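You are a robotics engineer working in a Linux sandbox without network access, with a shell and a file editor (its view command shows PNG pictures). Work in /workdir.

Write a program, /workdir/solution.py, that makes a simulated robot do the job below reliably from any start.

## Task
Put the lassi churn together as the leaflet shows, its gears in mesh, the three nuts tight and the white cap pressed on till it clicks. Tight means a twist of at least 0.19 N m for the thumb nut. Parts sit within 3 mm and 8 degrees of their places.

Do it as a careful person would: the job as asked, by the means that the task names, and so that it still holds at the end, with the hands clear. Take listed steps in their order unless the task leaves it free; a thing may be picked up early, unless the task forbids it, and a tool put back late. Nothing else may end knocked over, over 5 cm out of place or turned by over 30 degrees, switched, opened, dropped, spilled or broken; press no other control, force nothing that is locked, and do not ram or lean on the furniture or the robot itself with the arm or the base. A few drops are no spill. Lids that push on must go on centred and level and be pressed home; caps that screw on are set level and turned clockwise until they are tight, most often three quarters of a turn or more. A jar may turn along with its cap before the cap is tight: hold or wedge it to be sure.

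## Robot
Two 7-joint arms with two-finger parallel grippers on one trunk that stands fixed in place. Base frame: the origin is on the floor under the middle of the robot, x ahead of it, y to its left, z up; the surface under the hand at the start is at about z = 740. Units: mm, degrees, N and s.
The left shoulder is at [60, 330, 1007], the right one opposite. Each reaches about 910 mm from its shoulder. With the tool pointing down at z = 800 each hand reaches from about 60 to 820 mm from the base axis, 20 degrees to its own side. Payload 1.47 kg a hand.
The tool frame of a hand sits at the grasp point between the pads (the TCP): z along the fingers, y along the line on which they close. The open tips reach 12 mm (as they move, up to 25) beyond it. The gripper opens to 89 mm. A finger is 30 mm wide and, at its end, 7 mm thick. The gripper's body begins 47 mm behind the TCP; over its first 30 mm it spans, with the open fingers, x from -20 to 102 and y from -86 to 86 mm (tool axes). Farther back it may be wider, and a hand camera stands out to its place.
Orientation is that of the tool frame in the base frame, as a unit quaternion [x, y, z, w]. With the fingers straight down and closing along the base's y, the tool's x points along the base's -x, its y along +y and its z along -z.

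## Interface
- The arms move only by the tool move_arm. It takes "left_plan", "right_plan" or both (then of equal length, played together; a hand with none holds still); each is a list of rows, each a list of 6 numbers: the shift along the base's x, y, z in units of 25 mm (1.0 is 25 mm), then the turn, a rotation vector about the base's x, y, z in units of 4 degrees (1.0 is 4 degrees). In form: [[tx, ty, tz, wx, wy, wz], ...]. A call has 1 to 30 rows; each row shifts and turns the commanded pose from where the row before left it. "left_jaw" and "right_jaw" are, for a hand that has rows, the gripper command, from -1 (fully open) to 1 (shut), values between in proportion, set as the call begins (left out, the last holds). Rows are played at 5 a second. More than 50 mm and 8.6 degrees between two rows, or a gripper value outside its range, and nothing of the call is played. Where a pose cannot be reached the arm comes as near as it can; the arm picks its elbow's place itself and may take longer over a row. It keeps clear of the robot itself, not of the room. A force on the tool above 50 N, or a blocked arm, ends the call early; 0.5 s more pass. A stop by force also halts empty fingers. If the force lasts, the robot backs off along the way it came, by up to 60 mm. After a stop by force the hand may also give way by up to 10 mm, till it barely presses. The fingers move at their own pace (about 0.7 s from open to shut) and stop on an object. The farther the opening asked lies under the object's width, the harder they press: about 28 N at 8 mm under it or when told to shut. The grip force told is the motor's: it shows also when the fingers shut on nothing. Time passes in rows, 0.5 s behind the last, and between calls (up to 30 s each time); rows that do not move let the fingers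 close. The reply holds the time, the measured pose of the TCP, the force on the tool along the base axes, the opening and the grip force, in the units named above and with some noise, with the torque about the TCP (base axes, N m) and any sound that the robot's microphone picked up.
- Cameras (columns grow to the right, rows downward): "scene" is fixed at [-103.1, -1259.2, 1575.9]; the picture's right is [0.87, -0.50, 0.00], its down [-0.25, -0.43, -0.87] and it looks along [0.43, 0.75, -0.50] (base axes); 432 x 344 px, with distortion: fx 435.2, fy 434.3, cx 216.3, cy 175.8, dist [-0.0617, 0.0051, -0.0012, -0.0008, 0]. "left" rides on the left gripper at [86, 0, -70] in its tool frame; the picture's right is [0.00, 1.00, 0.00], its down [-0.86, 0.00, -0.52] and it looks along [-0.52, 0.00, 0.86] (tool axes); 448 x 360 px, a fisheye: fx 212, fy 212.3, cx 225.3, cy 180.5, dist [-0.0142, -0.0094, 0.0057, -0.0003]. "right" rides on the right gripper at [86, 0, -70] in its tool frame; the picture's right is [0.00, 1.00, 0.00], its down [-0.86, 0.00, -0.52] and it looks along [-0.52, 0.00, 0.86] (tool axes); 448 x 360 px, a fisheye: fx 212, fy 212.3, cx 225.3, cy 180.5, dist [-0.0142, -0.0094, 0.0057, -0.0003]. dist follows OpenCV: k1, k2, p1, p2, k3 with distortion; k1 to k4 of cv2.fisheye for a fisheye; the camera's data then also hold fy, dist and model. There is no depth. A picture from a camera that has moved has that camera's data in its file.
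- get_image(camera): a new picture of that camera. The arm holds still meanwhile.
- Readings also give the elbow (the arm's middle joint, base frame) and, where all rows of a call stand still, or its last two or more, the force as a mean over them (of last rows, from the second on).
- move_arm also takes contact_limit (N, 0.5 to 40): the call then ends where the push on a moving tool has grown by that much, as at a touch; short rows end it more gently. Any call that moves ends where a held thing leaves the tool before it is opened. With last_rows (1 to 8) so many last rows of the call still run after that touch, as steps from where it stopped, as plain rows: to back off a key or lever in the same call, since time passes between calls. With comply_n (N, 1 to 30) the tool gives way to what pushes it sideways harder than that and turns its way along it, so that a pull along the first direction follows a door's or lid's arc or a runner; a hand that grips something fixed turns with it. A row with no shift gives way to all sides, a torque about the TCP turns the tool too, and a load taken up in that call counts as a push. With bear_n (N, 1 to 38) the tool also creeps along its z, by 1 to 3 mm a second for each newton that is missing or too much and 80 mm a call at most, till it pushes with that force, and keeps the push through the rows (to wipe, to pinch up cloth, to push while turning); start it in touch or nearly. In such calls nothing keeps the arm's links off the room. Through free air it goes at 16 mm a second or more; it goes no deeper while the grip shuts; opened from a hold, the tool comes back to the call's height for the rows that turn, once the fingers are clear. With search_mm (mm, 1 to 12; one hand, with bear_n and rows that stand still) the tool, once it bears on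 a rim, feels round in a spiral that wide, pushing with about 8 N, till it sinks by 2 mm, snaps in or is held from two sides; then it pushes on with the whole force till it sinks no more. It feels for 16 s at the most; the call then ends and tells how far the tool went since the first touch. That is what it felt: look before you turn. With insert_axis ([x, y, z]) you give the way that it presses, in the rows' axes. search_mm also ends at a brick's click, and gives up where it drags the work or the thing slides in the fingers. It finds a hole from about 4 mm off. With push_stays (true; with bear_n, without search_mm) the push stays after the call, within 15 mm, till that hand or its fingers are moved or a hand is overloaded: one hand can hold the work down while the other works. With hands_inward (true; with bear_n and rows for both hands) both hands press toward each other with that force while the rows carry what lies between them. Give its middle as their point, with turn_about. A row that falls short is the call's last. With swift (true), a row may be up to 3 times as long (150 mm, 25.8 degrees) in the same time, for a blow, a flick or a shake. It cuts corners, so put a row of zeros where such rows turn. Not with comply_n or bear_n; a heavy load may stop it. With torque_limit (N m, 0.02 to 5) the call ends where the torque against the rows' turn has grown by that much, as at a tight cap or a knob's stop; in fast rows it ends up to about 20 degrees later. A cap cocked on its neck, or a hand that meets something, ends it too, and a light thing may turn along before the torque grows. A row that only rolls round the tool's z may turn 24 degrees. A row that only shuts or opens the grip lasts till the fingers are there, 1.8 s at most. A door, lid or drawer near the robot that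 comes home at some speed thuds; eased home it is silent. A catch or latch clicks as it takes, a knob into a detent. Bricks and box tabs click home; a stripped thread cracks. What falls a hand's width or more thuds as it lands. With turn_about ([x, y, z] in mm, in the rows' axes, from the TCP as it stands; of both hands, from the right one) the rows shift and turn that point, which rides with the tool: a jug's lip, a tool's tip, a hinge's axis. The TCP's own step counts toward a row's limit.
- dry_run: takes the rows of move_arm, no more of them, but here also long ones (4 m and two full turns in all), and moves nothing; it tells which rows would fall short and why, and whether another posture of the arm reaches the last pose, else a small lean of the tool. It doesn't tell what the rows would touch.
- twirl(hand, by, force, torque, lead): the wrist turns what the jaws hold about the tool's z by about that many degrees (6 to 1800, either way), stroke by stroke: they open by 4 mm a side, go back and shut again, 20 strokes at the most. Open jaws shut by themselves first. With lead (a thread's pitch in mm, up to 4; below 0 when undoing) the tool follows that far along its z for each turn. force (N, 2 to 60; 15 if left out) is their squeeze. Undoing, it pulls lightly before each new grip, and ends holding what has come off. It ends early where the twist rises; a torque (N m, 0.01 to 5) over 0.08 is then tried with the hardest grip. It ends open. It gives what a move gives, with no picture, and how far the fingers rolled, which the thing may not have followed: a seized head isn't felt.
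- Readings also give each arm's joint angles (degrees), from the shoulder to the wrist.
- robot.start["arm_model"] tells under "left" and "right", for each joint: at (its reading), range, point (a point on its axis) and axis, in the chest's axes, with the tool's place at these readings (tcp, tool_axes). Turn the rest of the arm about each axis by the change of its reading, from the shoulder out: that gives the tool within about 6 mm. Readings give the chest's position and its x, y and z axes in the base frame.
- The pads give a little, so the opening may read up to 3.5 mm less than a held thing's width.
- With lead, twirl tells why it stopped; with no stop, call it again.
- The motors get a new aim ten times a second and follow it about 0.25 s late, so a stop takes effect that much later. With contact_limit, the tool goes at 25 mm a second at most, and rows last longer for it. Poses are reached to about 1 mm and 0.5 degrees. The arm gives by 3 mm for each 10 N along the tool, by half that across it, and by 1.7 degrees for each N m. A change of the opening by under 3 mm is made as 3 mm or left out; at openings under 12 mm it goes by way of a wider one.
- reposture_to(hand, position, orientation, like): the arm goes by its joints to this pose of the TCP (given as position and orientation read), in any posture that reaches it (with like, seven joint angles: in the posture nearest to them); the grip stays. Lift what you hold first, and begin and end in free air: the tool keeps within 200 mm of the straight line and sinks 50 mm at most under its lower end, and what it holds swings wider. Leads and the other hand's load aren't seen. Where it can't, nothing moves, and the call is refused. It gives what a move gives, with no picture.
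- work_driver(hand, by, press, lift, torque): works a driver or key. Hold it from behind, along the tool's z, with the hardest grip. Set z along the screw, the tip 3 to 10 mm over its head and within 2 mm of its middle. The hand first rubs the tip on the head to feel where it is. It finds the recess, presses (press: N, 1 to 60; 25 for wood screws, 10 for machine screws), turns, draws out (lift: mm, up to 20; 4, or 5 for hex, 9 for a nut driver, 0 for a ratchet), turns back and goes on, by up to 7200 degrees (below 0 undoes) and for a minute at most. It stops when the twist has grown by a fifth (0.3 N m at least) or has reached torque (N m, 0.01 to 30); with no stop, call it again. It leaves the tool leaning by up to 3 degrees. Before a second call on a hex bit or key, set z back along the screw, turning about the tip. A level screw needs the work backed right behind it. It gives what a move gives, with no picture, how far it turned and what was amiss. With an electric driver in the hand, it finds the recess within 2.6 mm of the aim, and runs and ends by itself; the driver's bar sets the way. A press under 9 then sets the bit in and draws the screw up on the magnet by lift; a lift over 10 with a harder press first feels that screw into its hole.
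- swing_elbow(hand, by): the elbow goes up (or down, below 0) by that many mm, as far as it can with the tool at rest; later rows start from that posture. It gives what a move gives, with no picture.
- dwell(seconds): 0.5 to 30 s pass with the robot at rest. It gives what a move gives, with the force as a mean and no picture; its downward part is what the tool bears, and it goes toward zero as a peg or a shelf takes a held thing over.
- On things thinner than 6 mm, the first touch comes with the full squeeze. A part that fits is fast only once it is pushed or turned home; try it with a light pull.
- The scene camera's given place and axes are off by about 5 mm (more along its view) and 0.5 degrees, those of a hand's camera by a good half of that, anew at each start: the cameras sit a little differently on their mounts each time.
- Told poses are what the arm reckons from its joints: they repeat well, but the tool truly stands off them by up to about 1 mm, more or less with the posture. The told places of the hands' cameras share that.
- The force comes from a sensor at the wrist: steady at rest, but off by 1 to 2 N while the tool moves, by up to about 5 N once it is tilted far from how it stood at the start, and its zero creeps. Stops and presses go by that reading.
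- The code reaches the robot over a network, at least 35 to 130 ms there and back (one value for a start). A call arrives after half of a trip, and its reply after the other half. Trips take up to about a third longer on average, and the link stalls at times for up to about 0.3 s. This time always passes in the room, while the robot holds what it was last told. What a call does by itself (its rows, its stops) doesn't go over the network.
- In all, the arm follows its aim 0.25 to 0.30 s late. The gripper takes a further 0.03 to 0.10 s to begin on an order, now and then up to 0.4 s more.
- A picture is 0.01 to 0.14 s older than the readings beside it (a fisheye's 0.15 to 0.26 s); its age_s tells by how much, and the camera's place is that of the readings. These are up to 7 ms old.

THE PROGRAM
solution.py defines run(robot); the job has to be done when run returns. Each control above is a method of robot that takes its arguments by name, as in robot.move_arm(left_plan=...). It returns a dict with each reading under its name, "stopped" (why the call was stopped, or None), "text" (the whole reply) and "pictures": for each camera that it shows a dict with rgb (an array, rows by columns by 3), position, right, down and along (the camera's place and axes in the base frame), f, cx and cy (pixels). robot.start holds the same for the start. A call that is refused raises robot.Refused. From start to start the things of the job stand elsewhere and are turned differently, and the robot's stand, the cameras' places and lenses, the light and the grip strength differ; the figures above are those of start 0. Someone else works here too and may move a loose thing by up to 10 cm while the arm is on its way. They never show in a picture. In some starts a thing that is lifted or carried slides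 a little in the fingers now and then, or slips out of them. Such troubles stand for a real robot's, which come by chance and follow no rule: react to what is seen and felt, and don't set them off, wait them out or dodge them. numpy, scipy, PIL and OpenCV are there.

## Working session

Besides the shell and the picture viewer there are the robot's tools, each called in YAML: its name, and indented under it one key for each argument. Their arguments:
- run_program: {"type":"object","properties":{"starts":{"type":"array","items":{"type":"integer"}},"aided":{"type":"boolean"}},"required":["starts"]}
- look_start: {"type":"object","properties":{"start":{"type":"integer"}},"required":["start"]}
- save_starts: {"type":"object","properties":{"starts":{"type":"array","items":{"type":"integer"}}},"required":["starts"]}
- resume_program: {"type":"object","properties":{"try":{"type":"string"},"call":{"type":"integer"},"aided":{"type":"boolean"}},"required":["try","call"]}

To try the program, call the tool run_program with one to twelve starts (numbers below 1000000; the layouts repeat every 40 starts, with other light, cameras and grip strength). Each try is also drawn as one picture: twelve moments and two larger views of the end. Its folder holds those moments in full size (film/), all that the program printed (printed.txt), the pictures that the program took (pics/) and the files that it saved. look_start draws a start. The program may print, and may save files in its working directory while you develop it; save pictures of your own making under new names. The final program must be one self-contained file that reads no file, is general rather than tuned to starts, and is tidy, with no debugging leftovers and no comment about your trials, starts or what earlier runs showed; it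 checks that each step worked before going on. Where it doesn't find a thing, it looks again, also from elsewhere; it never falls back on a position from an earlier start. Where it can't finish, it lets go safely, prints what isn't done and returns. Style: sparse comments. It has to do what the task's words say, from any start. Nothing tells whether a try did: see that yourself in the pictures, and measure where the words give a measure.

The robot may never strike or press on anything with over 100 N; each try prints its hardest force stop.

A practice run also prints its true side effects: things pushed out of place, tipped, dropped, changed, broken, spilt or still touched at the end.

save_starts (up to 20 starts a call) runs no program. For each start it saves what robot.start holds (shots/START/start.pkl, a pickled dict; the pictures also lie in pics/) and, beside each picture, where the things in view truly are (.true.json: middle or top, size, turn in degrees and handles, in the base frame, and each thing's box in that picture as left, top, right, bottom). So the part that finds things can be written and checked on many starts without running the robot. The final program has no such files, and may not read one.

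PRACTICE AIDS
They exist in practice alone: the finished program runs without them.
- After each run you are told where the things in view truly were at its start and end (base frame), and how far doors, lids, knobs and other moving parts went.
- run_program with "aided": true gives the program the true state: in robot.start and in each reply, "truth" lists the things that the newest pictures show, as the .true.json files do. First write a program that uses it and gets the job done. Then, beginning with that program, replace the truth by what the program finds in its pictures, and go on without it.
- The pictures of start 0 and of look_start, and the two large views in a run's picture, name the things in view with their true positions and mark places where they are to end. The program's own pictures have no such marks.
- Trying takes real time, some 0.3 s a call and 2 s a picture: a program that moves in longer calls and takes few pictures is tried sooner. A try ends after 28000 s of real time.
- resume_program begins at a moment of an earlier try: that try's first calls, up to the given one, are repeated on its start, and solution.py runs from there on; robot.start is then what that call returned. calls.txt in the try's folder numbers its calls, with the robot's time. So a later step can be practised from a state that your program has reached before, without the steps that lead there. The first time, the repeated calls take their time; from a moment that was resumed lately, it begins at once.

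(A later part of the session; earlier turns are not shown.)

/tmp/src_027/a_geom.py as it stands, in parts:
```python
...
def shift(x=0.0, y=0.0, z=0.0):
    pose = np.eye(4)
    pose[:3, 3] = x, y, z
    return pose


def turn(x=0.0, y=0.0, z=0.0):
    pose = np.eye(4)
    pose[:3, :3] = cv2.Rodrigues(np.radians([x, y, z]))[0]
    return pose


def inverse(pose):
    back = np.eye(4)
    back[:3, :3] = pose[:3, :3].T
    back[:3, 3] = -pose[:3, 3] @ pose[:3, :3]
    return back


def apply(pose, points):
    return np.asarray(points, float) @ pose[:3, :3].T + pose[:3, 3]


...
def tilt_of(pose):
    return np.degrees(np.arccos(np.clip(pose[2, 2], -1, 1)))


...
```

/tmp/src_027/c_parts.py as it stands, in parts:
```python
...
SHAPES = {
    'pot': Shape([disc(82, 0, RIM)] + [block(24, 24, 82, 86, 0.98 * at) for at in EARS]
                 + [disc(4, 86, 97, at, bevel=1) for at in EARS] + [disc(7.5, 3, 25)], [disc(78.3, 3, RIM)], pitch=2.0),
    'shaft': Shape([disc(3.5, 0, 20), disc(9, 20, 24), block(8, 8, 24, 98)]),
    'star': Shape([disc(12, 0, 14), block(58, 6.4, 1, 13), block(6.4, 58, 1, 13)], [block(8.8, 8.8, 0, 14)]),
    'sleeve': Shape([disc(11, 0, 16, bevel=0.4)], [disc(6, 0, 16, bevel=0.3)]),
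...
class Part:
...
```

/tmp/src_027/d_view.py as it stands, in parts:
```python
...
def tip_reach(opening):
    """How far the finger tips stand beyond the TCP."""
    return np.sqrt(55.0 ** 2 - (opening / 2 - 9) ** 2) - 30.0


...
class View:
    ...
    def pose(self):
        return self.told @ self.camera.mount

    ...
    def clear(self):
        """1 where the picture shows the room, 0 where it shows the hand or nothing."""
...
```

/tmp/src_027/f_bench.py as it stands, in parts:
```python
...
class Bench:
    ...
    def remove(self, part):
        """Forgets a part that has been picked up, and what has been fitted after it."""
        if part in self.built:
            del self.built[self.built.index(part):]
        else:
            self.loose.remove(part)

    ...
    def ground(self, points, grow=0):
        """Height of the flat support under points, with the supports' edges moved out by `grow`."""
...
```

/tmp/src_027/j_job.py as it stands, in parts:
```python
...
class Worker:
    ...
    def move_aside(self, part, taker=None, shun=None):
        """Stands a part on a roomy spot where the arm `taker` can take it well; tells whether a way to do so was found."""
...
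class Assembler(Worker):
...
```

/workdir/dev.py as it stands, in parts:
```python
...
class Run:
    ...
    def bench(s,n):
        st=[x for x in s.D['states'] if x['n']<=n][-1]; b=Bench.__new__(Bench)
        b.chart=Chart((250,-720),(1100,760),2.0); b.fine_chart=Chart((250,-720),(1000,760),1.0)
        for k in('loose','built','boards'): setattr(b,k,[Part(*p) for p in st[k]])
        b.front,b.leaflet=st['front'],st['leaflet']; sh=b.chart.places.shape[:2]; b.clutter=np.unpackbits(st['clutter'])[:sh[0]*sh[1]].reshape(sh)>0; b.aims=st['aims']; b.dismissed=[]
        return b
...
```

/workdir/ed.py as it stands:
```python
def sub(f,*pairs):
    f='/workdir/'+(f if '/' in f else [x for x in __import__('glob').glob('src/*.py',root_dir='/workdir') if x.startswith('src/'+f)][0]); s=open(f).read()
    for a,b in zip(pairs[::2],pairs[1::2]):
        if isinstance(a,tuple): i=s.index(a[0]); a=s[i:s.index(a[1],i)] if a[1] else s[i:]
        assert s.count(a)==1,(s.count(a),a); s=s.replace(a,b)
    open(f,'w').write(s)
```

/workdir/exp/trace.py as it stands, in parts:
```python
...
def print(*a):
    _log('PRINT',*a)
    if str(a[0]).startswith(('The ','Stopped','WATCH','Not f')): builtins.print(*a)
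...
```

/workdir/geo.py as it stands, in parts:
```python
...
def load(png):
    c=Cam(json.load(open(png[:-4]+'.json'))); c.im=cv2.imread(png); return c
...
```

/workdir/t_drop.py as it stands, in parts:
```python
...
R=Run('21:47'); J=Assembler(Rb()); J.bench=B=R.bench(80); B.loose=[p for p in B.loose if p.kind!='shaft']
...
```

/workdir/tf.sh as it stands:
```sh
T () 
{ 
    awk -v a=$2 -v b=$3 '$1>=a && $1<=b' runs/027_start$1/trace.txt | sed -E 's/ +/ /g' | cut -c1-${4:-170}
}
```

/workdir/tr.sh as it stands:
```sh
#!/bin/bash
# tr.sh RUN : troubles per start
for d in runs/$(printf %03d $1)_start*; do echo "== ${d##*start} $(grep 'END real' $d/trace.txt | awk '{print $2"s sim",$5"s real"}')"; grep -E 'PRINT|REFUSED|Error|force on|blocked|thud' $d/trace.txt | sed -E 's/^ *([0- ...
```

run_program:
  starts: [31,34,36,39,8,10,13,24,7,2,20]
  aided: true

```text
start 31: the program ran to its end; ended at 414 s after 222 calls; force stops 0; side effects: none; picture: runs/028_start31/film.png
truly, at the start (base frame, mm): churn pot middle [559.0, 56.0, 788.0], turned -85.0 degrees; whisk shaft middle [610.0, -120.0, 801.0], turned -90.0 degrees; whisk star middle [610.0, -205.0, 757.0], turned -90.0 degrees; whisk star middle [634.0, -335.0, 757.0], turned -121.0 degrees; whisk sleeve middle [380.0, -284.0, 758.0], turned -77.0 degrees; gear deck middle [572.0, 340.0, 772.0], turned -90.0 degrees; small gear middle [321.0, -82.0, 752.0], turned -129.0 degrees; middle gear middle [447.0, -243.0, 758.0], turned -67.0 degrees; large gear middle [525.0, -300.0, 776.0], turned -90.0 degrees; cover spacer middle [342.0, -221.0, 758.0], turned 149.0 degrees; cover spacer middle [440.0, -106.0, 758.0], turned 39.0 degrees; cover spacer middle [340.0, -333.0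, 758.0], turned -53.0 degrees; gear cover middle [383.0, 461.0, 767.0], turned -174.0 degrees; churn crank middle [412.0, 72.0, 756.0], turned 120.0 degrees; thumb nut middle [425.0, -312.0, 757.0], turned -27.0 degrees; thumb nut middle [471.0, -185.0, 757.0], turned 96.0 degrees
truly, at the end (base frame, mm): churn pot middle [559.0, 56.0, 788.0], turned -85.0 degrees; whisk shaft middle [610.0, -120.0, 801.0], turned -90.0 degrees; whisk star middle [610.0, -205.0, 757.0], turned -90.0 degrees; whisk star middle [634.0, -335.0, 757.0], turned -121.0 degrees; whisk sleeve middle [380.0, -284.0, 758.0], turned -77.0 degrees; gear deck middle [572.0, 340.0, 772.0], turned -90.0 degrees; small gear middle [321.0, -82.0, 752.0], turned -129.0 degrees; middle gear middle [447.0, -243.0, 758.0], turned -67.0 degrees; large gear middle [525.0, -300.0, 776.0], turned -90.0 degrees; cover spacer middle [342.0, -221.0, 758.0], turned 149.0 degrees; cover spacer middle [440.0, -106.0, 758.0], turned 39.0 degrees; cover spacer middle [340.0, -333.0, 758.0], turned -53.0 degrees; gear cover middle [383.0, 461.0, 767.0], turned -174.0 degrees; churn crank middle [365.0, 150.0, 756.0], turned 140.0 degrees; thumb nut middle [425.0, -312.0, 757.0], turned -27.0 degrees; thumb nut middle [471.0, -185.0, 757.0], turned 96.0 degrees
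The churn is put together.

start 34: the program ran to its end; ended at 701 s after 387 calls; force stops 0; side effects: none; picture: runs/028_start34/film.png
truly, at the start (base frame, mm): churn pot middle [632.0, 8.0, 788.0], turned -12.0 degrees; whisk shaft middle [710.0, -170.0, 801.0], turned -90.0 degrees; whisk star middle [768.0, -258.0, 754.0], turned -144.0 degrees; whisk star middle [801.0, -376.0, 747.0], turned -14.0 degrees; whisk sleeve middle [519.0, -306.0, 758.0], turned 178.0 degrees; gear deck middle [658.0, 275.0, 772.0], turned -90.0 degrees; small gear middle [612.0, -148.0, 757.0], turned -104.0 degrees; middle gear middle [424.0, -121.0, 752.0], turned -20.0 degrees; large gear middle [659.0, -277.0, 776.0], turned -151.0 degrees; cover spacer middle [444.0, -230.0, 758.0], turned -172.0 degrees; cover spacer middle [595.0, -279.0, 758.0], turned -50.0 degrees; cover spacer middle [479.0, -114.0, 748.0], turned 119.0 degrees; gear cover middle [471.0, 369.0, 766.0], turned -98.0 degrees; churn crank middle [475.0, 185.0, 766.0], turned -159.0 degrees; thumb nut middle [661.0, -148.0, 757.0], turned 70.0 degrees; thumb nut middle [560.0, -176.0, 758.0], turned -93.0 degrees
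truly, at the end (base frame, mm): churn pot middle [632.0, 8.0, 788.0], turned -12.0 degrees; whisk shaft middle [710.0, -170.0, 801.0], turned -90.0 degrees; whisk star middle [492.0, -182.0, 757.0], turned -125.0 degrees; whisk star middle [801.0, -376.0, 747.0], turned -14.0 degrees; whisk sleeve middle [519.0, -306.0, 758.0], turned 178.0 degrees; gear deck middle [658.0, 275.0, 772.0], turned -90.0 degrees; small gear middle [612.0, -148.0, 757.0], turned -104.0 degrees; middle gear middle [424.0, -121.0, 752.0], turned -20.0 degrees; large gear middle [659.0, -277.0, 776.0], turned -151.0 degrees; cover spacer middle [444.0, -230.0, 758.0], turned -172.0 degrees; cover spacer middle [595.0, -279.0, 758.0], turned -50.0 degrees; cover spacer middle [479.0, -114.0, 748.0], turned 119.0 degrees; gear cover middle [471.0, 369.0, 766.0], turned -98.0 degrees; churn crank middle [475.0, 185.0, 766.0], turned -159.0 degrees; thumb nut middle [661.0, -148.0, 757.0], turned 70.0 degrees; thumb nut middle [619.0, -200.0, 757.0], turned -106.0 degrees
Stopped: DRYFAIL cap
The churn is put together.

start 36: the program ran to its end; ended at 509 s after 291 calls; force stops 0; side effects: none; picture: runs/028_start36/film.png
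truly, at the start (base frame, mm): churn pot middle [662.0, 65.0, 788.0], turned -90.0 degrees; whisk shaft middle [710.0, -120.0, 801.0], turned -90.0 degrees; whisk star middle [780.0, -194.0, 752.0], turned 179.0 degrees; whisk star middle [759.0, -329.0, 756.0], turned -87.0 degrees; whisk sleeve middle [447.0, -348.0, 758.0], turned 144.0 degrees; gear deck middle [663.0, 360.0, 772.0], turned -90.0 degrees; small gear middle [650.0, -84.0, 757.0], turned 163.0 degrees; middle gear middle [597.0, -193.0, 757.0], turned -23.0 degrees; large gear middle [622.0, -268.0, 776.0], turned 1.0 degrees; cover spacer middle [436.0, -262.0, 758.0], turned -95.0 degrees; cover spacer middle [574.0, -92.0, 758.0], turned 70.0 degrees; cover spacer middle [565.0, -344.0, 758.0], turned 35.0 degrees; gear cover middle [472.0, 490.0, 764.0], turned 18.0 degrees; churn crank middle [496.0, 231.0, 766.0], turned -21.0 degrees; thumb nut middle [438.0, -96.0, 757.0], turned -156.0 degrees; thumb nut middle [526.0, -353.0, 757.0], turned 9.0 degrees
truly, at the end (base frame, mm): churn pot middle [579.0, 49.0, 789.0], turned -89.0 degrees; whisk shaft middle [710.0, -120.0, 801.0], turned -90.0 degrees; whisk star middle [488.0, -186.0, 757.0], turned 178.0 degrees; whisk star middle [704.0, -202.0, 757.0], turned -87.0 degrees; whisk sleeve middle [447.0, -348.0, 758.0], turned 144.0 degrees; gear deck middle [663.0, 360.0, 772.0], turned -90.0 degrees; small gear middle [650.0, -84.0, 757.0], turned 163.0 degrees; middle gear middle [597.0, -193.0, 757.0], turned -23.0 degrees; large gear middle [622.0, -268.0, 776.0], turned 1.0 degrees; cover spacer middle [436.0, -262.0, 758.0], turned -95.0 degrees; cover spacer middle [574.0, -92.0, 758.0], turned 70.0 degrees; cover spacer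 middle [565.0, -344.0, 758.0], turned 35.0 degrees; gear cover middle [472.0, 490.0, 764.0], turned 18.0 degrees; churn crank middle [524.0, 306.0, 766.0], turned -20.0 degrees; thumb nut middle [438.0, -96.0, 757.0], turned -156.0 degrees; thumb nut middle [526.0, -353.0, 757.0], turned 9.0 degrees
The churn is put together.

start 39: the program ran to its end; ended at 397 s after 220 calls; force stops 0; side effects: none; picture: runs/028_start39/film.png
truly, at the start (base frame, mm): churn pot middle [558.0, 55.0, 788.0], turned 22.0 degrees; whisk shaft middle [710.0, -120.0, 801.0], turned -90.0 degrees; whisk star middle [783.0, -225.0, 752.0], turned 72.0 degrees; whisk star middle [710.0, -305.0, 757.0], turned -90.0 degrees; whisk sleeve middle [459.0, -85.0, 758.0], turned -174.0 degrees; gear deck middle [653.0, 359.0, 772.0], turned -89.0 degrees; small gear middle [504.0, -321.0, 757.0], turned 160.0 degrees; middle gear middle [586.0, -138.0, 757.0], turned -105.0 degrees; large gear middle [584.0, -303.0, 776.0], turned 26.0 degrees; cover spacer middle [513.0, -278.0, 758.0], turned -120.0 degrees; cover spacer middle [565.0, -204.0, 758.0], turned -123.0 degrees; cover spacer middle [650.0, -143.0, 758.0], turned 159.0 degrees; gear cover middle [460.0, 425.0, 766.0], turned -10.0 degrees; churn crank middle [424.0, 262.0, 762.0], turned -6.0 degrees; thumb nut middle [510.0, -123.0, 757.0], turned 44.0 degrees; thumb nut middle [425.0, -228.0, 749.0], turned 87.0 degrees
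truly, at the end (base frame, mm): churn pot middle [558.0, 55.0, 788.0], turned 22.0 degrees; whisk shaft middle [710.0, -120.0, 801.0], turned -90.0 degrees; whisk star middle [675.0, -217.0, 757.0], turned 72.0 degrees; whisk star middle [710.0, -305.0, 757.0], turned -90.0 degrees; whisk sleeve middle [459.0, -85.0, 758.0], turned -174.0 degrees; gear deck middle [653.0, 359.0, 772.0], turned -89.0 degrees; small gear middle [504.0, -321.0, 757.0], turned 160.0 degrees; middle gear middle [586.0, -138.0, 757.0], turned -105.0 degrees; large gear middle [584.0, -303.0, 776.0], turned 26.0 degrees; cover spacer middle [565.0, -204.0, 758.0], turned -123.0 degrees; cover spacer middle [650.0, -143.0, 758.0], turned 159.0 degrees; gear cover middle [460.0, 425.0, 766.0], turned -10.0 degrees; churn crank middle [424.0, 262.0, 762.0], turned -6.0 degrees; thumb nut middle [510.0, -123.0, 757.0], turned 44.0 degrees; thumb nut middle [425.0, -228.0, 749.0], turned 87.0 degrees; thumb nut middle [467.0, -182.0, 757.0], turned 150.0 degrees
The churn is put together.

start 8: the program ran to its end; ended at 435 s after 259 calls; force stops 0; side effects: none; picture: runs/028_start8/film.png
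truly, at the start (base frame, mm): churn pot middle [550.0, -42.0, 788.0], turned -92.0 degrees; whisk shaft middle [610.0, -220.0, 801.0], turned -90.0 degrees; whisk star middle [698.0, -387.0, 747.0], turned 128.0 degrees; whisk star middle [610.0, -405.0, 757.0], turned -90.0 degrees; whisk sleeve middle [534.0, -372.0, 758.0], turned 111.0 degrees; gear deck middle [556.0, 268.0, 772.0], turned -90.0 degrees; small gear middle [330.0, -261.0, 755.0], turned -34.0 degrees; middle gear middle [494.0, -310.0, 757.0], turned -150.0 degrees; large gear middle [483.0, -444.0, 776.0], turned 143.0 degrees; cover spacer middle [412.0, -371.0, 758.0], turned 150.0 degrees; cover spacer middle [434.0, -167.0, 748.0], turned -156.0 degrees; cover spacer middle [562.0, -191.0, 758.0], turned 128.0 degrees; gear cover middle [395.0, 344.0, 766.0], turned -90.0 degrees; churn crank middle [381.0, -56.0, 756.0], turned -74.0 degrees; thumb nut middle [513.0, -238.0, 757.0], turned 58.0 degrees; thumb nut middle [347.0, -329.0, 757.0], turned -90.0 degrees
truly, at the end (base frame, mm): churn pot middle [550.0, -42.0, 788.0], turned -92.0 degrees; whisk shaft middle [610.0, -220.0, 801.0], turned -90.0 degrees; whisk star middle [698.0, -387.0, 747.0], turned 128.0 degrees; whisk star middle [610.0, -405.0, 757.0], turned -90.0 degrees; whisk sleeve middle [534.0, -372.0, 758.0], turned 111.0 degrees; gear deck middle [556.0, 268.0, 772.0], turned -90.0 degrees; small gear middle [364.0, 66.0, 747.0], turned -4.0 degrees; middle gear middle [494.0, -310.0, 757.0], turned -150.0 degrees; large gear middle [483.0, -444.0, 776.0], turned 143.0 degrees; cover spacer middle [412.0, -371.0, 758.0], turned 150.0 degrees; cover spacer middle [562.0, -191.0, 758.0], turned 128.0 degrees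; gear cover middle [395.0, 344.0, 766.0], turned -90.0 degrees; churn crank middle [381.0, -56.0, 756.0], turned -74.0 degrees; thumb nut middle [513.0, -238.0, 757.0], turned 58.0 degrees; thumb nut middle [347.0, -329.0, 757.0], turned -90.0 degrees; thumb nut middle [443.0, -236.0, 757.0], turned 177.0 degrees
The churn is put together.

start 10: the program ran to its end; ended at 675 s after 408 calls; force stops 0; side effects: none; picture: runs/028_start10/film.png
truly, at the start (base frame, mm): churn pot middle [595.0, 110.0, 788.0], turned -90.0 degrees; whisk shaft middle [660.0, -70.0, 801.0], turned -90.0 degrees; whisk star middle [660.0, -155.0, 757.0], turned -90.0 degrees; whisk star middle [698.0, -253.0, 757.0], turned 73.0 degrees; whisk sleeve middle [420.0, -2.0, 750.0], turned 171.0 degrees; gear deck middle [669.0, 465.0, 772.0], turned -26.0 degrees; small gear middle [416.0, -292.0, 757.0], turned -106.0 degrees; middle gear middle [464.0, -129.0, 757.0], turned -130.0 degrees; large gear middle [607.0, -281.0, 776.0], turned -72.0 degrees; cover spacer middle [475.0, -41.0, 758.0], turned -107.0 degrees; cover spacer middle [360.0, -213.0, 747.0], turned 174.0 degrees; cover spacer middle [526.0, -158.0, 758.0], turned -118.0 degrees; gear cover middle [433.0, 449.0, 766.0], turned -172.0 degrees; churn crank middle [470.0, 188.0, 756.0], turned -109.0 degrees; thumb nut middle [399.0, -117.0, 757.0], turned -109.0 degrees; thumb nut middle [433.0, -223.0, 757.0], turned -28.0 degrees
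truly, at the end (base frame, mm): churn pot middle [511.0, 120.0, 789.0], turned -90.0 degrees; whisk shaft middle [660.0, -70.0, 801.0], turned -90.0 degrees; whisk star middle [660.0, -155.0, 757.0], turned -90.0 degrees; whisk star middle [698.0, -253.0, 757.0], turned 73.0 degrees; whisk sleeve middle [552.0, -81.0, 758.0], turned 148.0 degrees; gear deck middle [669.0, 465.0, 772.0], turned -26.0 degrees; small gear middle [416.0, -292.0, 757.0], turned -106.0 degrees; middle gear middle [464.0, -129.0, 757.0], turned -130.0 degrees; large gear middle [607.0, -281.0, 776.0], turned -72.0 degrees; cover spacer middle [475.0, -41.0, 758.0], turned -107.0 degrees; gear cover middle [433.0, 449.0, 766.0], turned -172.0 degrees; churn crank middle [538.0, 298.0, 766.0], turned -109.0 degrees; thumb nut middle [399.0, -117.0, 757.0], turned -109.0 degrees; thumb nut middle [433.0, -223.0, 757.0], turned -28.0 degrees; crank cap middle [620.0, 295.0, 758.0], turned -17.0 degrees; deck board middle [550.0, 390.0, 749.0], turned -90.0 degrees
Stopped: DRYFAIL cap
The churn is put together.

start 13: the program ran to its end; ended at 486 s after 260 calls; force stops 0; side effects: none; picture: runs/028_start13/film.png
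truly, at the start (base frame, mm): churn pot middle [543.0, 60.0, 788.0], turned -89.0 degrees; whisk shaft middle [610.0, -120.0, 801.0], turned -90.0 degrees; whisk star middle [680.0, -253.0, 752.0], turned -161.0 degrees; whisk star middle [609.0, -344.0, 757.0], turned -73.0 degrees; whisk sleeve middle [364.0, -253.0, 758.0], turned 62.0 degrees; gear deck middle [549.0, 402.0, 772.0], turned -101.0 degrees; small gear middle [361.0, -64.0, 753.0], turned 103.0 degrees; middle gear middle [512.0, -207.0, 757.0], turned 3.0 degrees; large gear middle [523.0, -126.0, 776.0], turned 97.0 degrees; cover spacer middle [469.0, -124.0, 758.0], turned -86.0 degrees; cover spacer middle [344.0, -167.0, 758.0], turned -91.0 degrees; cover spacer middle [325.0, -125.0, 748.0], turned -81.0 degrees; gear cover middle [340.0, 458.0, 763.0], turned -38.0 degrees; churn crank middle [369.0, 142.0, 751.0], turned 10.0 degrees; thumb nut middle [425.0, -291.0, 757.0], turned 100.0 degrees; thumb nut middle [329.0, -354.0, 751.0], turned -72.0 degrees
truly, at the end (base frame, mm): churn pot middle [543.0, 60.0, 788.0], turned -89.0 degrees; whisk shaft middle [610.0, -120.0, 801.0], turned -90.0 degrees; whisk star middle [680.0, -253.0, 752.0], turned -161.0 degrees; whisk star middle [609.0, -344.0, 757.0], turned -73.0 degrees; whisk sleeve middle [364.0, -253.0, 758.0], turned 62.0 degrees; gear deck middle [549.0, 402.0, 772.0], turned -101.0 degrees; small gear middle [361.0, -64.0, 753.0], turned 103.0 degrees; middle gear middle [512.0, -207.0, 757.0], turned 3.0 degrees; large gear middle [523.0, -126.0, 776.0], turned 97.0 degrees; cover spacer middle [469.0, -124.0, 758.0], turned -86.0 degrees; cover spacer middle [344.0, -167.0, 758.0], turned -91.0 degrees; gear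 cover middle [340.0, 458.0, 763.0], turned -38.0 degrees; churn crank middle [413.0, 268.0, 766.0], turned -65.0 degrees; thumb nut middle [425.0, -291.0, 757.0], turned 100.0 degrees; thumb nut middle [535.0, -294.0, 757.0], turned -99.0 degrees; thumb nut middle [453.0, -357.0, 757.0], turned -124.0 degrees
The churn is put together.

start 24: the program ran to its end; ended at 642 s after 406 calls; force stops 0; side effects: none; picture: runs/028_start24/film.png
truly, at the start (base frame, mm): churn pot middle [617.0, -54.0, 788.0], turned -91.0 degrees; whisk shaft middle [660.0, -220.0, 801.0], turned -90.0 degrees; whisk star middle [740.0, -308.0, 747.0], turned -168.0 degrees; whisk star middle [725.0, -414.0, 753.0], turned -92.0 degrees; whisk sleeve middle [390.0, -354.0, 758.0], turned 77.0 degrees; gear deck middle [603.0, 237.0, 772.0], turned -92.0 degrees; small gear middle [546.0, -221.0, 757.0], turned -164.0 degrees; middle gear middle [568.0, -344.0, 757.0], turned 14.0 degrees; large gear middle [604.0, -455.0, 776.0], turned -92.0 degrees; cover spacer middle [533.0, -285.0, 758.0], turned 154.0 degrees; cover spacer middle [376.0, -312.0, 748.0], turned -149.0 degrees; cover spacer middle [598.0, -210.0, 758.0], turned 41.0 degrees; gear cover middle [420.0, 344.0, 767.0], turned 157.0 degrees; churn crank middle [371.0, 81.0, 751.0], turned -13.0 degrees; thumb nut middle [487.0, -186.0, 757.0], turned -121.0 degrees; thumb nut middle [409.0, -426.0, 757.0], turned -106.0 degrees
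truly, at the end (base frame, mm): churn pot middle [602.0, -40.0, 789.0], turned -91.0 degrees; whisk shaft middle [660.0, -220.0, 801.0], turned -90.0 degrees; whisk star middle [428.0, -37.0, 747.0], turned -168.0 degrees; whisk star middle [725.0, -414.0, 753.0], turned -92.0 degrees; whisk sleeve middle [390.0, -354.0, 758.0], turned 77.0 degrees; gear deck middle [603.0, 237.0, 772.0], turned -92.0 degrees; small gear middle [546.0, -221.0, 757.0], turned -164.0 degrees; middle gear middle [568.0, -344.0, 757.0], turned 14.0 degrees; large gear middle [604.0, -455.0, 776.0], turned -92.0 degrees; cover spacer middle [533.0, -285.0, 758.0], turned 154.0 degrees; cover spacer middle [464.0, -264.0, 758.0], turned -155.0 degrees; cover spacer middle [598.0, -210.0, 758.0], turned 41.0 degrees; gear cover middle [420.0, 344.0, 767.0], turned 157.0 degrees; churn crank middle [458.0, 40.0, 756.0], turned -12.0 degrees; thumb nut middle [487.0, -186.0, 757.0], turned -121.0 degrees; thumb nut middle [409.0, -426.0, 757.0], turned -106.0 degrees
Stopped: DRYFAIL cap
The churn is put together.

start 7: the program ran to its end; ended at 531 s after 298 calls; force stops 0; side effects: none; picture: runs/028_start7/film.png
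truly, at the start (base frame, mm): churn pot middle [611.0, 63.0, 788.0], turned -94.0 degrees; whisk shaft middle [660.0, -120.0, 801.0], turned -90.0 degrees; whisk star middle [690.0, -228.0, 757.0], turned -31.0 degrees; whisk star middle [741.0, -341.0, 747.0], turned 48.0 degrees; whisk sleeve middle [452.0, -52.0, 750.0], turned -9.0 degrees; gear deck middle [676.0, 423.0, 772.0], turned -51.0 degrees; small gear middle [386.0, -245.0, 757.0], turned 140.0 degrees; middle gear middle [410.0, -328.0, 757.0], turned -103.0 degrees; large gear middle [584.0, -250.0, 776.0], turned 92.0 degrees; cover spacer middle [455.0, -108.0, 758.0], turned 169.0 degrees; cover spacer middle [370.0, -152.0, 747.0], turned -111.0 degrees; cover spacer middle [563.0, -113.0, 758.0], turned -10.0 degrees; gear cover middle [423.0, 291.0, 761.0], turned 17.0 degrees; churn crank middle [454.0, 48.0, 756.0], turned 51.0 degrees; thumb nut middle [519.0, -81.0, 757.0], turned 52.0 degrees; thumb nut middle [482.0, -332.0, 757.0], turned 103.0 degrees
truly, at the end (base frame, mm): churn pot middle [584.0, 38.0, 789.0], turned -93.0 degrees; whisk shaft middle [660.0, -120.0, 801.0], turned -90.0 degrees; whisk star middle [690.0, -228.0, 757.0], turned -31.0 degrees; whisk star middle [741.0, -341.0, 747.0], turned 48.0 degrees; whisk sleeve middle [412.0, -39.0, 748.0], turned -106.0 degrees; gear deck middle [676.0, 423.0, 772.0], turned -51.0 degrees; small gear middle [386.0, -245.0, 757.0], turned 140.0 degrees; middle gear middle [410.0, -328.0, 757.0], turned -103.0 degrees; large gear middle [584.0, -250.0, 776.0], turned 92.0 degrees; cover spacer middle [455.0, -108.0, 758.0], turned 169.0 degrees; cover spacer middle [474.0, -196.0, 758.0], turned -131.0 degrees; cover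 spacer middle [563.0, -113.0, 758.0], turned -10.0 degrees; gear cover middle [423.0, 291.0, 761.0], turned 17.0 degrees; churn crank middle [454.0, 48.0, 756.0], turned 51.0 degrees; thumb nut middle [519.0, -81.0, 757.0], turned 52.0 degrees; thumb nut middle [482.0, -332.0, 757.0], turned 103.0 degrees
The churn is put together.

start 2: the program ran to its end; ended at 423 s after 244 calls; force stops 0; side effects: none; picture: runs/028_start2/film.png
truly, at the start (base frame, mm): churn pot middle [557.0, 55.0, 788.0], turned -95.0 degrees; whisk shaft middle [610.0, -120.0, 801.0], turned -90.0 degrees; whisk star middle [692.0, -207.0, 747.0], turned -159.0 degrees; whisk star middle [684.0, -293.0, 747.0], turned 3.0 degrees; whisk sleeve middle [411.0, -153.0, 758.0], turned -50.0 degrees; gear deck middle [558.0, 402.0, 772.0], turned -94.0 degrees; small gear middle [529.0, -244.0, 757.0], turned 138.0 degrees; middle gear middle [367.0, -217.0, 757.0], turned -42.0 degrees; large gear middle [500.0, -336.0, 776.0], turned -3.0 degrees; cover spacer middle [485.0, -130.0, 758.0], turned -123.0 degrees; cover spacer middle [351.0, -283.0, 758.0], turned -32.0 degrees; cover spacer middle [654.0, -379.0, 747.0], turned -177.0 degrees; gear cover middle [401.0, 487.0, 766.0], turned -94.0 degrees; churn crank middle [372.0, 160.0, 756.0], turned -149.0 degrees; thumb nut middle [358.0, -115.0, 757.0], turned -177.0 degrees; thumb nut middle [328.0, -332.0, 751.0], turned -122.0 degrees
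truly, at the end (base frame, mm): churn pot middle [557.0, 55.0, 788.0], turned -95.0 degrees; whisk shaft middle [610.0, -120.0, 801.0], turned -90.0 degrees; whisk star middle [692.0, -207.0, 747.0], turned -159.0 degrees; whisk star middle [684.0, -293.0, 747.0], turned 3.0 degrees; whisk sleeve middle [411.0, -153.0, 758.0], turned -50.0 degrees; gear deck middle [558.0, 402.0, 772.0], turned -94.0 degrees; small gear middle [529.0, -244.0, 757.0], turned 138.0 degrees; middle gear middle [367.0, -217.0, 757.0], turned -42.0 degrees; large gear middle [500.0, -336.0, 776.0], turned -3.0 degrees; cover spacer middle [485.0, -130.0, 758.0], turned -123.0 degrees; cover spacer middle [351.0, -283.0, 758.0], turned -32.0 degrees; cover spacer middle [356.0, 47.0, 748.0], turned 114.0 degrees; gear cover middle [401.0, 487.0, 766.0], turned -94.0 degrees; churn crank middle [372.0, 160.0, 756.0], turned -149.0 degrees; thumb nut middle [358.0, -115.0, 757.0], turned -177.0 degrees; thumb nut middle [612.0, -274.0, 757.0], turned 177.0 degrees
The churn is put together.

start 20: the program ran to its end; ended at 474 s after 274 calls; force stops 0; side effects: none; picture: runs/028_start20/film.png
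truly, at the start (base frame, mm): churn pot middle [675.0, 67.0, 788.0], turned -89.0 degrees; whisk shaft middle [754.0, -107.0, 801.0], turned -89.0 degrees; whisk star middle [859.0, -229.0, 747.0], turned -101.0 degrees; whisk star middle [830.0, -318.0, 752.0], turned -1.0 degrees; whisk sleeve middle [487.0, -286.0, 758.0], turned -172.0 degrees; gear deck middle [709.0, 365.0, 772.0], turned -87.0 degrees; small gear middle [546.0, -227.0, 757.0], turned 73.0 degrees; middle gear middle [675.0, -189.0, 757.0], turned -89.0 degrees; large gear middle [653.0, -325.0, 776.0], turned 102.0 degrees; cover spacer middle [624.0, -198.0, 758.0], turned 166.0 degrees; cover spacer middle [630.0, -121.0, 758.0], turned 39.0 degrees; cover spacer middle [651.0, -262.0, 758.0], turned 180.0 degrees; gear cover middle [512.0, 481.0, 764.0], turned 56.0 degrees; churn crank middle [523.0, 271.0, 766.0], turned -108.0 degrees; thumb nut middle [524.0, -165.0, 757.0], turned 138.0 degrees; thumb nut middle [576.0, -159.0, 757.0], turned 104.0 degrees
truly, at the end (base frame, mm): churn pot middle [590.0, 31.0, 789.0], turned -88.0 degrees; whisk shaft middle [754.0, -107.0, 801.0], turned -89.0 degrees; whisk star middle [519.0, -104.0, 757.0], turned -62.0 degrees; whisk star middle [746.0, -263.0, 757.0], turned -3.0 degrees; whisk sleeve middle [487.0, -286.0, 758.0], turned -172.0 degrees; gear deck middle [709.0, 365.0, 772.0], turned -87.0 degrees; small gear middle [546.0, -227.0, 757.0], turned 73.0 degrees; middle gear middle [675.0, -189.0, 757.0], turned -89.0 degrees; large gear middle [653.0, -325.0, 776.0], turned 102.0 degrees; cover spacer middle [624.0, -198.0, 758.0], turned 166.0 degrees; cover spacer middle [630.0, -121.0, 758.0], turned 39.0 degrees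; cover spacer middle [713.0, -319.0, 758.0], turned -180.0 degrees; churn crank middle [523.0, 271.0, 766.0], turned -108.0 degrees; thumb nut middle [524.0, -165.0, 757.0], turned 138.0 degrees; thumb nut middle [576.0, -159.0, 757.0], turned 104.0 degrees; thumb nut middle [490.0, -239.0, 757.0], turned -179.0 degrees
The churn is put together.
```

```bash
cd /workdir; sed -i 's/027/028/' tf.sh; ./tr.sh 28 | grep -v "put together" | tr '\n' ';' | cut -c1-1500; echo; for s in 34 10 24; do echo "== $s"; grep "begin =>" runs/028_start$s/trace.txt | grep -oE "\('(sleeve|cap)'[^)]*\)" | tr '\n' ' '; echo; sed -n '/======== *cap/,$p' runs/028_start$s/trace.txt | grep -E "recognise|take (l|r)|set_down|PRINT|slide_pot" | sed -E 's/ +/ /g; s/ ERR.*//' | cut -c1-135; done
```

```text
== 10 675s sim 957s real;  406 Stopped: DRYFAIL cap;== 13 486s sim 701s real;== 2 423s sim 672s real;== 20 474s sim 723s real;== 24 642s sim 886s real;  404 Stopped: DRYFAIL cap;== 31 414s sim 677s real;== 34 701s sim 986s real;  384 Stopped: DRYFAIL cap;== 36 509s sim 762s real;== 39 397s sim 689s real;== 7 531s sim 773s real;== 8 435s sim 693s real;

== 34
('sleeve', [520.0, -306.0]) ('sleeve', [408.0, -296.0]) 
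 225 404 recognise => sleeve [222, 225] [ 413.6 -297.4 739.9] y143.4 t77.3 s0.32
 225 404 recognise => cap [222, 225] [ 408.5 -296. 740. ] y-9.8 t0.0 s0.48
 263 517 recognise => sleeve [260, 263] [ 404.7 -296.6 740. ] y-3.7 t0.0 s0.57
 263 517 recognise => cap [260, 263] [ 402.8 -298.2 755.5] y-159.9 t180.0 s1.06
 263 517 take right cap [ 402.9 -298.2 768. ] h-31 t0 skew 0 hold [ -0. -0. -12.5] h0 t180 w17.8 o33.8
 273 532 set_down [ 606. -384. 765.4] y-159.9 t180.0 tool [ 606. -384. 777.9] h-31 t0
 286 550 recognise => sleeve [283, 286] [ 605.3 -383. 750. ] y-0.4 t0.0 s0.67
 286 550 recognise => cap [283, 286] [ 606.1 -385. 765.5] y121.7 t180.0 s1.12
 286 550 take right cap [ 606.1 -385. 778. ] h-45 t0 skew -0 hold [ -0. -0. -12.5] h0 t180 w17.8 o33.8
 296 565 set_down [ 606. -384. 765.4] y121.7 t180.0 tool [ 606. -384. 777.9] h-45 t0
 307 580 recognise => sleeve [304, 307] [ 605.2 -381. 753. ] y3.1 t65.2 s0.54
 307 580 recognise => cap [304, 307] [ 606.2 -385.2 765.5] y74.8 t180.0 s1.13
 307 580 take right cap [ 606.2 -385.2 778. ] h-43 t0 skew 0 hold [ -0. -0. -12.5] h0 t180 w17.8 o33.8
 317 597 set_down [ 606. -384. 765.4] y74.8 t180.0 tool [ 606. -384. 777.9] h-43 t0
 328 609 recognise => sleeve [325, 328] [ 605.9 -382.7 750. ] y-1.5 t0.0 s0.65
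 328 609 recognise => cap [325, 328] [ 606.4 -384.8 765.5] y117.1 t180.0 s1.13
 328 609 take right cap [ 606.4 -384.8 778. ] h-46 t0 skew 0 hold [ -0. -0. -12.5] h0 t180 w17.8 o33.8
 338 626 set_down [ 606. -384. 765.4] y117.1 t180.0 tool [ 606. -384. 777.9] h-46 t0
 349 639 recognise => sleeve [346, 349] [ 606.3 -382.4 750. ] y1.8 t0.0 s0.61
 349 639 recognise => cap [346, 349] [ 605.9 -384.8 765.5] y-158.3 t180.0 s1.15
 349 639 take right cap [ 605.9 -384.8 778. ] h-45 t0 skew -0 hold [ -0. -0. -12.5] h0 t180 w17.8 o33.8
 359 656 set_down [ 606. -384. 765.4] y-158.3 t180.0 tool [ 606. -384. 777.9] h-45 t0
 370 668 recognise => sleeve [367, 370] [ 605.1 -382.8 750. ] y-0.6 t0.0 s0.62
 370 668 recognise => cap [367, 370] [ 606. -385. 765.5] y-154.5 t180.0 s1.15
 370 668 take right cap [ 606. -385. 778.] h-44 t0 skew -0 hold [ -0. -0. -12.5] h0 t180 w17.8 o33.8
 380 685 set_down [ 606. -384. 765.4] y-154.5 t180.0 tool [ 606. -384. 777.9] h-44 t0
 384 691 PRINT Stopped: DRYFAIL cap
 387 701 PRINT The churn is put together.
== 10
('sleeve', [572.0, 6.0]) ('sleeve', [420.0, -4.0]) 
 284 498 recognise => sleeve [281, 284] [571.3 8. 740. ] y5.9 t0.0 s0.46
 284 498 recognise => cap [281, 284] [572.5 4. 755.5] y-70.9 t180.0 s0.99
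 284 498 take left cap [572.4 4.2 769.9] h-60 t10 skew 0 hold [ -0.1 -0.2 -14.4] h-120 t170 w17.8 o33.8
 295 515 set_down [618. 296. 765.4] y-70.9 t180.0 tool [617.9 296.2 779.8] h-60 t10
 308 533 recognise => sleeve [305, 308] [615.5 289.5 755.8] y-16.3 t87.0 s0.53
 308 533 recognise => cap [305, 308] [619.1 295.2 765.5] y-72.8 t180.0 s0.97
 308 533 take left cap [619.1 295.2 778. ] h-45 t0 skew -0 hold [ -0. -0. -12.5] h0 t180 w17.8 o33.8
 318 548 set_down [618. 296. 765.4] y-72.8 t180.0 tool [618. 296. 777.9] h-45 t0
 329 561 recognise => sleeve [326, 329] [616.5 288.9 755.9] y-8.6 t88.7 s0.53
 329 561 recognise => cap [326, 329] [619.6 295.2 765.5] y8.6 t180.0 s1.01
 329 561 take left cap [619.6 295.2 778. ] h-44 t0 skew -0 hold [ -0. -0. -12.5] h0 t180 w17.8 o33.8
 339 577 set_down [618. 296. 765.4] y8.6 t180.0 tool [618. 296. 777.9] h-44 t0
 350 589 recognise => sleeve [347, 350] [614. 294. 753.9] y-13.7 t76.7 s0.60
 350 589 recognise => cap [347, 350] [620. 295.2 765.5] y5.0 t180.0 s1.01
 350 589 take left cap [620. 295.2 778. ] h-45 t0 skew -0 hold [ -0. -0. -12.5] h0 t180 w17.8 o33.8
 360 605 set_down [618. 296. 765.4] y5.0 t180.0 tool [618. 296. 777.9] h-45 t0
 371 617 recognise => sleeve [368, 371] [615.1 290.5 757.1] y-71.6 t89.6 s0.54
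 371 617 recognise => cap [368, 371] [619.3 296. 765.5] y136.7 t180.0 s1.04
 371 617 take left cap [619.3 296. 778. ] h-44 t0 skew 0 hold [ -0. -0. -12.5] h0 t180 w17.8 o33.8
 381 633 set_down [618. 296. 765.4] y136.7 t180.0 tool [618. 296. 777.9] h-44 t0
 392 646 recognise => sleeve [389, 392] [616.1 289.2 756.4] y-71.2 t89.5 s0.57
 392 646 recognise => cap [389, 392] [619.9 294.9 765.5] y-147.8 t180.0 s1.00
 392 646 take left cap [619.9 294.9 778. ] h-44 t0 skew 0 hold [ -0. -0. -12.5] h0 t180 w17.8 o33.8
 402 662 set_down [618. 296. 765.4] y-147.8 t180.0 tool [618. 296. 777.9] h-44 t0
 406 668 PRINT Stopped: DRYFAIL cap
 408 675 PRINT The churn is put together.
== 24
('sleeve', [388.0, -356.0]) ('sleeve', [416.0, -150.0]) 
 285 478 recognise => sleeve [282, 285] [ 418.7 -146.2 740. ] y-3.6 t0.0 s0.61
 285 478 recognise => cap [282, 285] [ 416.8 -148.5 755.5] y-92.4 t180.0 s1.10
 285 478 take right cap [ 416.8 -148.5 768. ] h91 t0 skew 0 hold [ 0. 0. -12.5] h0 t180 w17.8 o33.8
 295 493 set_down [ 408. -102. 755.5] y-92.4 t180.0 tool [ 408. -102. 768.] h91 t0
 306 506 recognise => sleeve [303, 306] [ 412.1 -106.6 743.6] y48.3 t83.1 s0.63
 306 506 recognise => cap [303, 306] [ 408.1 -100.6 755.5] y-143.9 t180.0 s1.12
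 306 506 take right cap [ 408.1 -100.6 768. ] h91 t0 skew -0 hold [ 0. 0. -12.5] h0 t180 w17.8 o33.8
 316 520 set_down [ 408. -102. 755.5] y-143.9 t180.0 tool [ 408. -102. 768.] h91 t0
 327 533 recognise => sleeve [324, 327] [ 410.4 -106.8 742.6] y12.3 t78.1 s0.56
 327 533 recognise => cap [324, 327] [ 408. -101.3 755.5] y-124.7 t180.0 s1.09
 327 533 take right cap [ 408. -101.3 768. ] h94 t0 skew -0 hold [ 0. 0. -12.5] h0 t180 w17.8 o33.8
 337 548 set_down [ 408. -102. 755.5] y-124.7 t180.0 tool [ 408. -102. 768.] h94 t0
 348 560 recognise => sleeve [345, 348] [ 411.5 -107.2 743.7] y39.8 t84.0 s0.54
 348 560 recognise => cap [345, 348] [ 408.5 -101.1 755.5] y-66.0 t180.0 s1.11
 348 560 take right cap [ 408.5 -101.1 768. ] h94 t0 skew -0 hold [ 0. 0. -12.5] h0 t180 w17.8 o33.8
 358 575 set_down [ 408. -102. 755.5] y-66.0 t180.0 tool [ 408. -102. 768.] h94 t0
 369 587 recognise => sleeve [366, 369] [ 412.2 -107.5 744.2] y38.7 t82.4 s0.53
 369 587 recognise => cap [366, 369] [ 408.4 -101.3 755.5] y-155.2 t180.0 s1.10
 369 587 take right cap [ 408.4 -101.3 768. ] h94 t0 skew -0 hold [ 0. 0. -12.5] h0 t180 w17.8 o33.8
 379 602 set_down [ 408. -102. 755.5] y-155.2 t180.0 tool [ 408. -102. 768.] h94 t0
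 390 614 recognise => sleeve [387, 390] [ 409.4 -106.3 742.8] y11.9 t74.1 s0.59
 390 614 recognise => cap [387, 390] [ 408. -101. 755.5] y-154.4 t180.0 s1.14
 390 614 take right cap [ 408. -101. 768.] h93 t0 skew 0 hold [ 0. 0. -12.5] h0 t180 w17.8 o33.8
 400 630 set_down [ 408. -102. 755.5] y-154.4 t180.0 tool [ 408. -102. 768.] h93 t0
 404 635 PRINT Stopped: DRYFAIL cap
 406 642 PRINT The churn is put together.
```

```bash
cd /workdir && python - <<'E'
from ed import sub
sub('h_',"""        leans += [(lean, -9 - 0.05 * abs(lean)) for lean in (-90, -75, 75, 90)]
""","""        lying = (75, 90, 105, 120) if part.kind == 'cap' else (75, 90)
        leans += [(sense * lean, -9 - 0.05 * lean) for lean in lying for sense in (1, -1)]
""")
E
cat > t_tmp.py <<'E'
from dev import *
class Rb: start=pickle.load(open('shots/25/start.pkl','rb')); Refused=ValueError
def job(R,n):
    J=Assembler(Rb()); J.bench=R.bench(n)
    J.pick_up=lambda arm,part,grip: (print('  pick',arm.side,grip.width,(part.pose@grip.hold)[:3,3],'tool tilt',round(180-tilt_of(part.pose@grip.hold)),'part middle in tool',apply(inverse(grip.hold),part.shape.middle),'tip',round(tip_reach(grip.width),1)),setattr(arm,'grip',grip))
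    J.set_down=lambda arm,goal: print('  set',goal[:3,3],round(tilt_of(goal)),'tool tilt',round(180-tilt_of(goal@arm.grip.hold)),'low',apply(goal,SHAPES['cap'].hull)[:,2].min().round(1))
    J.fit_held=lambda arm,seat: print('  fit')
    return J
for d,n in ('28:34',263),('28:34',286),('28:10',284),('28:10',308),('28:24',285),('27:15',323),('27:15',348):
    J=job(Run(d),n); p=[p for p in J.bench.loose if p.kind=='cap'][0]; print(d,n,round(tilt_of(p.pose))); J.move_aside(p,J.right)
E
timeout 500 python t_tmp.py; cat t_drop.py
```

```text
28:34 263 180
  pick right 17.8 [ 409.38 -304.93  770.25] tool tilt 50 part middle in tool [-11.2    0.01  21.65] tip 25.0
  set [ 606.   -384.    763.88] 120 tool tilt 10 low 749.9
28:34 286 180
  pick right 17.8 [ 610.84 -393.14  780.25] tool tilt 50 part middle in tool [-11.2    0.01  21.66] tip 25.0
  set [ 606.   -384.    763.98] 120 tool tilt 10 low 749.9
28:10 284 180
  pick left 17.8 [570.05  -5.07 770.25] tool tilt 50 part middle in tool [-11.19   0.01  21.66] tip 25.0
  set [408.    20.   754.04] 120 tool tilt 10 low 740.0
28:10 308 180
  pick left 17.8 [623.8  287.09 780.25] tool tilt 50 part middle in tool [-11.2    0.01  21.66] tip 25.0
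  set [408.    20.   754.04] 120 tool tilt 10 low 740.0
28:24 285 180
  pick right 17.8 [ 421.59 -156.52  770.25] tool tilt 50 part middle in tool [-11.2    0.01  21.66] tip 25.0
  set [ 408.   -102.    754.04] 120 tool tilt 10 low 740.0
27:15 323 175
  pick right 17.8 [ 395.91 -208.21  767.63] tool tilt 1 part middle in tool [-7.97 -0.01 21.75] tip 25.0
  set [ 514.   -332.    763.88] 120 tool tilt 55 low 749.8
27:15 348 85
  pick right 17.8 [ 507.88 -319.71  780.38] tool tilt 8 part middle in tool [-7.75  0.01 22.96] tip 25.0
  set [ 514.   -330.    752.62] 18 tool tilt 62 low 749.8
from dev import *
class Rb:
    start=pickle.load(open('shots/7/start.pkl','rb')); Refused=ValueError
R=Run('21:47'); J=Assembler(Rb()); J.bench=B=R.bench(80); B.loose=[p for p in B.loose if p.kind!='shaft']
rng=np.random.default_rng(int(sys.argv[1])); done=[]
J.pick_up=lambda arm,part,grip:done.append((arm,part,grip)); J.set_down=lambda arm,goal:done.append(goal)
def lay(kind,xy,tilt):
    sh=SHAPES[kind]; p=turn(z=rng.uniform(0,360))@turn(y=tilt); m=apply(p,sh.middle)
    return Part(kind,shift(*xy-m[:2],B.ground(np.r_[xy,0])-apply(p,sh.hull)[:,2].min())@p)
c=B.pot.middle[:2]
for kind,tilt,where in [('shaft',94,'board'),('star',0,'pot'),('sleeve',0,'pot'),('sleeve',90,'pot'),('shaft',94,'pot')]:
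    out=[]
    for k in range(6):
        for _ in range(500):
            part=lay(kind,c+rng.uniform(-70,70,2) if where=='pot' else rng.uniform([560,-200],[680,-130]),tilt); r=np.linalg.norm(apply(part.pose,part.shape.cloud)[:,:2]-c,axis=1)
            if where!='pot' and not B.covered(apply(part.pose,part.shape.cloud),3).any() or where=='pot' and r.max()<78 and r.min()>8: break
        B.loose.append(part); done.clear(); t0=time.time(); o=f"r{apart(part.middle,c):.0f}"
        if where!='pot' and any(plan_fitting(part,Room(B,[part]),a,J.seats('shaft'),20,0) for a in J.arms): o+=' direct'
        elif J.move_aside(part,J.right):
            a,_,g=done[0]; o+=f" {a.side[0]} w{g.width} sk{between(part.pose@g.hold,part.pose@g.approach)[5]:.0f} t{180-tilt_of(part.pose@g.approach):.0f} >{tilt_of(done[1]):.0f}"
            if kind=='shaft': o+=str([bool(plan_fitting(Part(kind,done[1]),Room(B,[part]),a,J.seats('shaft'),20,0))*1 for a in J.arms])
        else: o+=' NONE'
        out.append(o+f' {time.time()-t0:.0f}s'); B.loose.remove(part)
    print(kind,tilt,where,' | '.join(out),flush=True)
pickle.dump([np.zeros((9,9,3),np.uint8)],open(f'/tmp/ims{sys.argv[1]}.pkl','wb'))
```

```bash
cd /workdir && python - <<'E'
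from ed import sub
sub('h_',"(sense * lean, -9 - 0.05 * lean)","(sense * lean, -12 - 0.006 * (lean - 90) ** 2)")
E
cat >> t_tmp.py <<'E'
J=job(Run('28:34'),286); B=J.bench; B.loose=[p for p in B.loose if p.kind!='cap']
def lay(kind,xy,tilt,yaw):
    sh=SHAPES[kind]; p=turn(z=yaw)@(turn(x=tilt) if kind=='crank' else turn(y=tilt)); m=apply(p,sh.middle)
    return Part(kind,shift(*xy-m[:2],B.ground(np.r_[xy,0])-apply(p,sh.hull)[:,2].min())@p)
out=[]
J.pick_up=lambda arm,part,grip: out.append(f"w{grip.width} t{180-tilt_of(part.pose@grip.hold):.0f}")
J.set_down=lambda arm,goal: out.append(f">{tilt_of(goal):.0f}")
for kind,tilts in dict(cap=(90,107),nut=(180,118,90,62),**{'small gear':(180,150,90),'middle gear':(180,155,90),'large gear':(122,90)},crank=(180,115,90),cover=(180,165)).items():
    for t in tilts:
        out.clear()
        for yaw in 30,200:
            p=lay(kind,np.array([600,-384.]) if kind!='cover' else np.array([430,20.]),t,yaw); B.loose.append(p); J.move_aside(p,J.right) or out.append('NONE'); B.loose.remove(p)
        print(kind,t,*out)
E
timeout 560 python t_tmp.py | cut -c1-130
```

```text
28:34 263 180
  pick right 17.8 [ 399.37 -284.18  769.03] tool tilt 60 part middle in tool [-11.21  -0.01  23.13] tip 25.0
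  set [ 606.   -384.    762.04] 105 tool tilt 15 low 750.8
28:34 286 180
  pick right 17.8 [ 609.9  -398.94  779.03] tool tilt 60 part middle in tool [-11.22   0.01  23.12] tip 25.0
  set [ 606.   -384.    762.04] 105 tool tilt 15 low 750.8
28:10 284 180
  pick left 17.8 [569.22  -8.09 770.2 ] tool tilt 55 part middle in tool [-11.2    0.01  23.15] tip 25.0
  set [408.    20.   754.21] 105 tool tilt 20 low 743.0
28:10 308 180
  pick left 17.8 [611.93 307.74 779.03] tool tilt 60 part middle in tool [-11.21  -0.01  23.13] tip 25.0
  set [408.   20.  752.1] 105 tool tilt 15 low 741.0
28:24 285 180
  pick right 17.8 [ 409.38 -136.07  769.03] tool tilt 60 part middle in tool [-11.21  -0.01  23.13] tip 25.0
  set [ 408.  -102.   752.1] 105 tool tilt 15 low 741.0
27:15 323 175
  pick right 17.8 [ 393.7  -203.17  768.24] tool tilt 56 part middle in tool [-11.22   0.01  23.12] tip 25.0
  set [ 514.   -332.    761.94] 105 tool tilt 15 low 750.7
27:15 348 85
  pick right 17.8 [ 507.88 -319.71  780.38] tool tilt 8 part middle in tool [-7.75  0.01 22.96] tip 25.0
  set [ 514.   -330.    752.62] 18 tool tilt 62 low 749.8
cap 90 w17.8 t10 >18 w17.8 t10 >18
cap 107 w17.8 t22 >24 w17.8 t17 >90
nut 180 w24.5 t60 >90 w24.5 t60 >90
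nut 118 w24.5 t23 >90 w24.5 t18 >90
nut 90 w24.5 t20 >9 w24.5 t15 >14
nut 62 w24.5 t22 >9 w24.5 t12 >5
small gear 180 w34.6 t60 >90 w34.6 t60 >90
small gear 150 w34.6 t35 >90 w34.6 t20 >90
small gear 90 w34.6 t40 >19 w34.6 t40 >19
middle gear 180 w40.4 t60 >90 w40.4 t45 >90
middle gear 155 w40.4 t36 >90 w40.4 t17 >90
middle gear 90 w40.4 t38 >25 w40.4 t29 >19
large gear 122 w16 t32 >90 w16 t35 >90
large gear 90 w16 t45 >4 w16 t40 >4
crank 180 w21 t60 >90 w21 t30 >90
crank 115 w19 t45 >8 w19 t25 >90
crank 90 w19 t25 >2 w19 t25 >2
cover 180 NONE NONE
cover 165 NONE NONE
```

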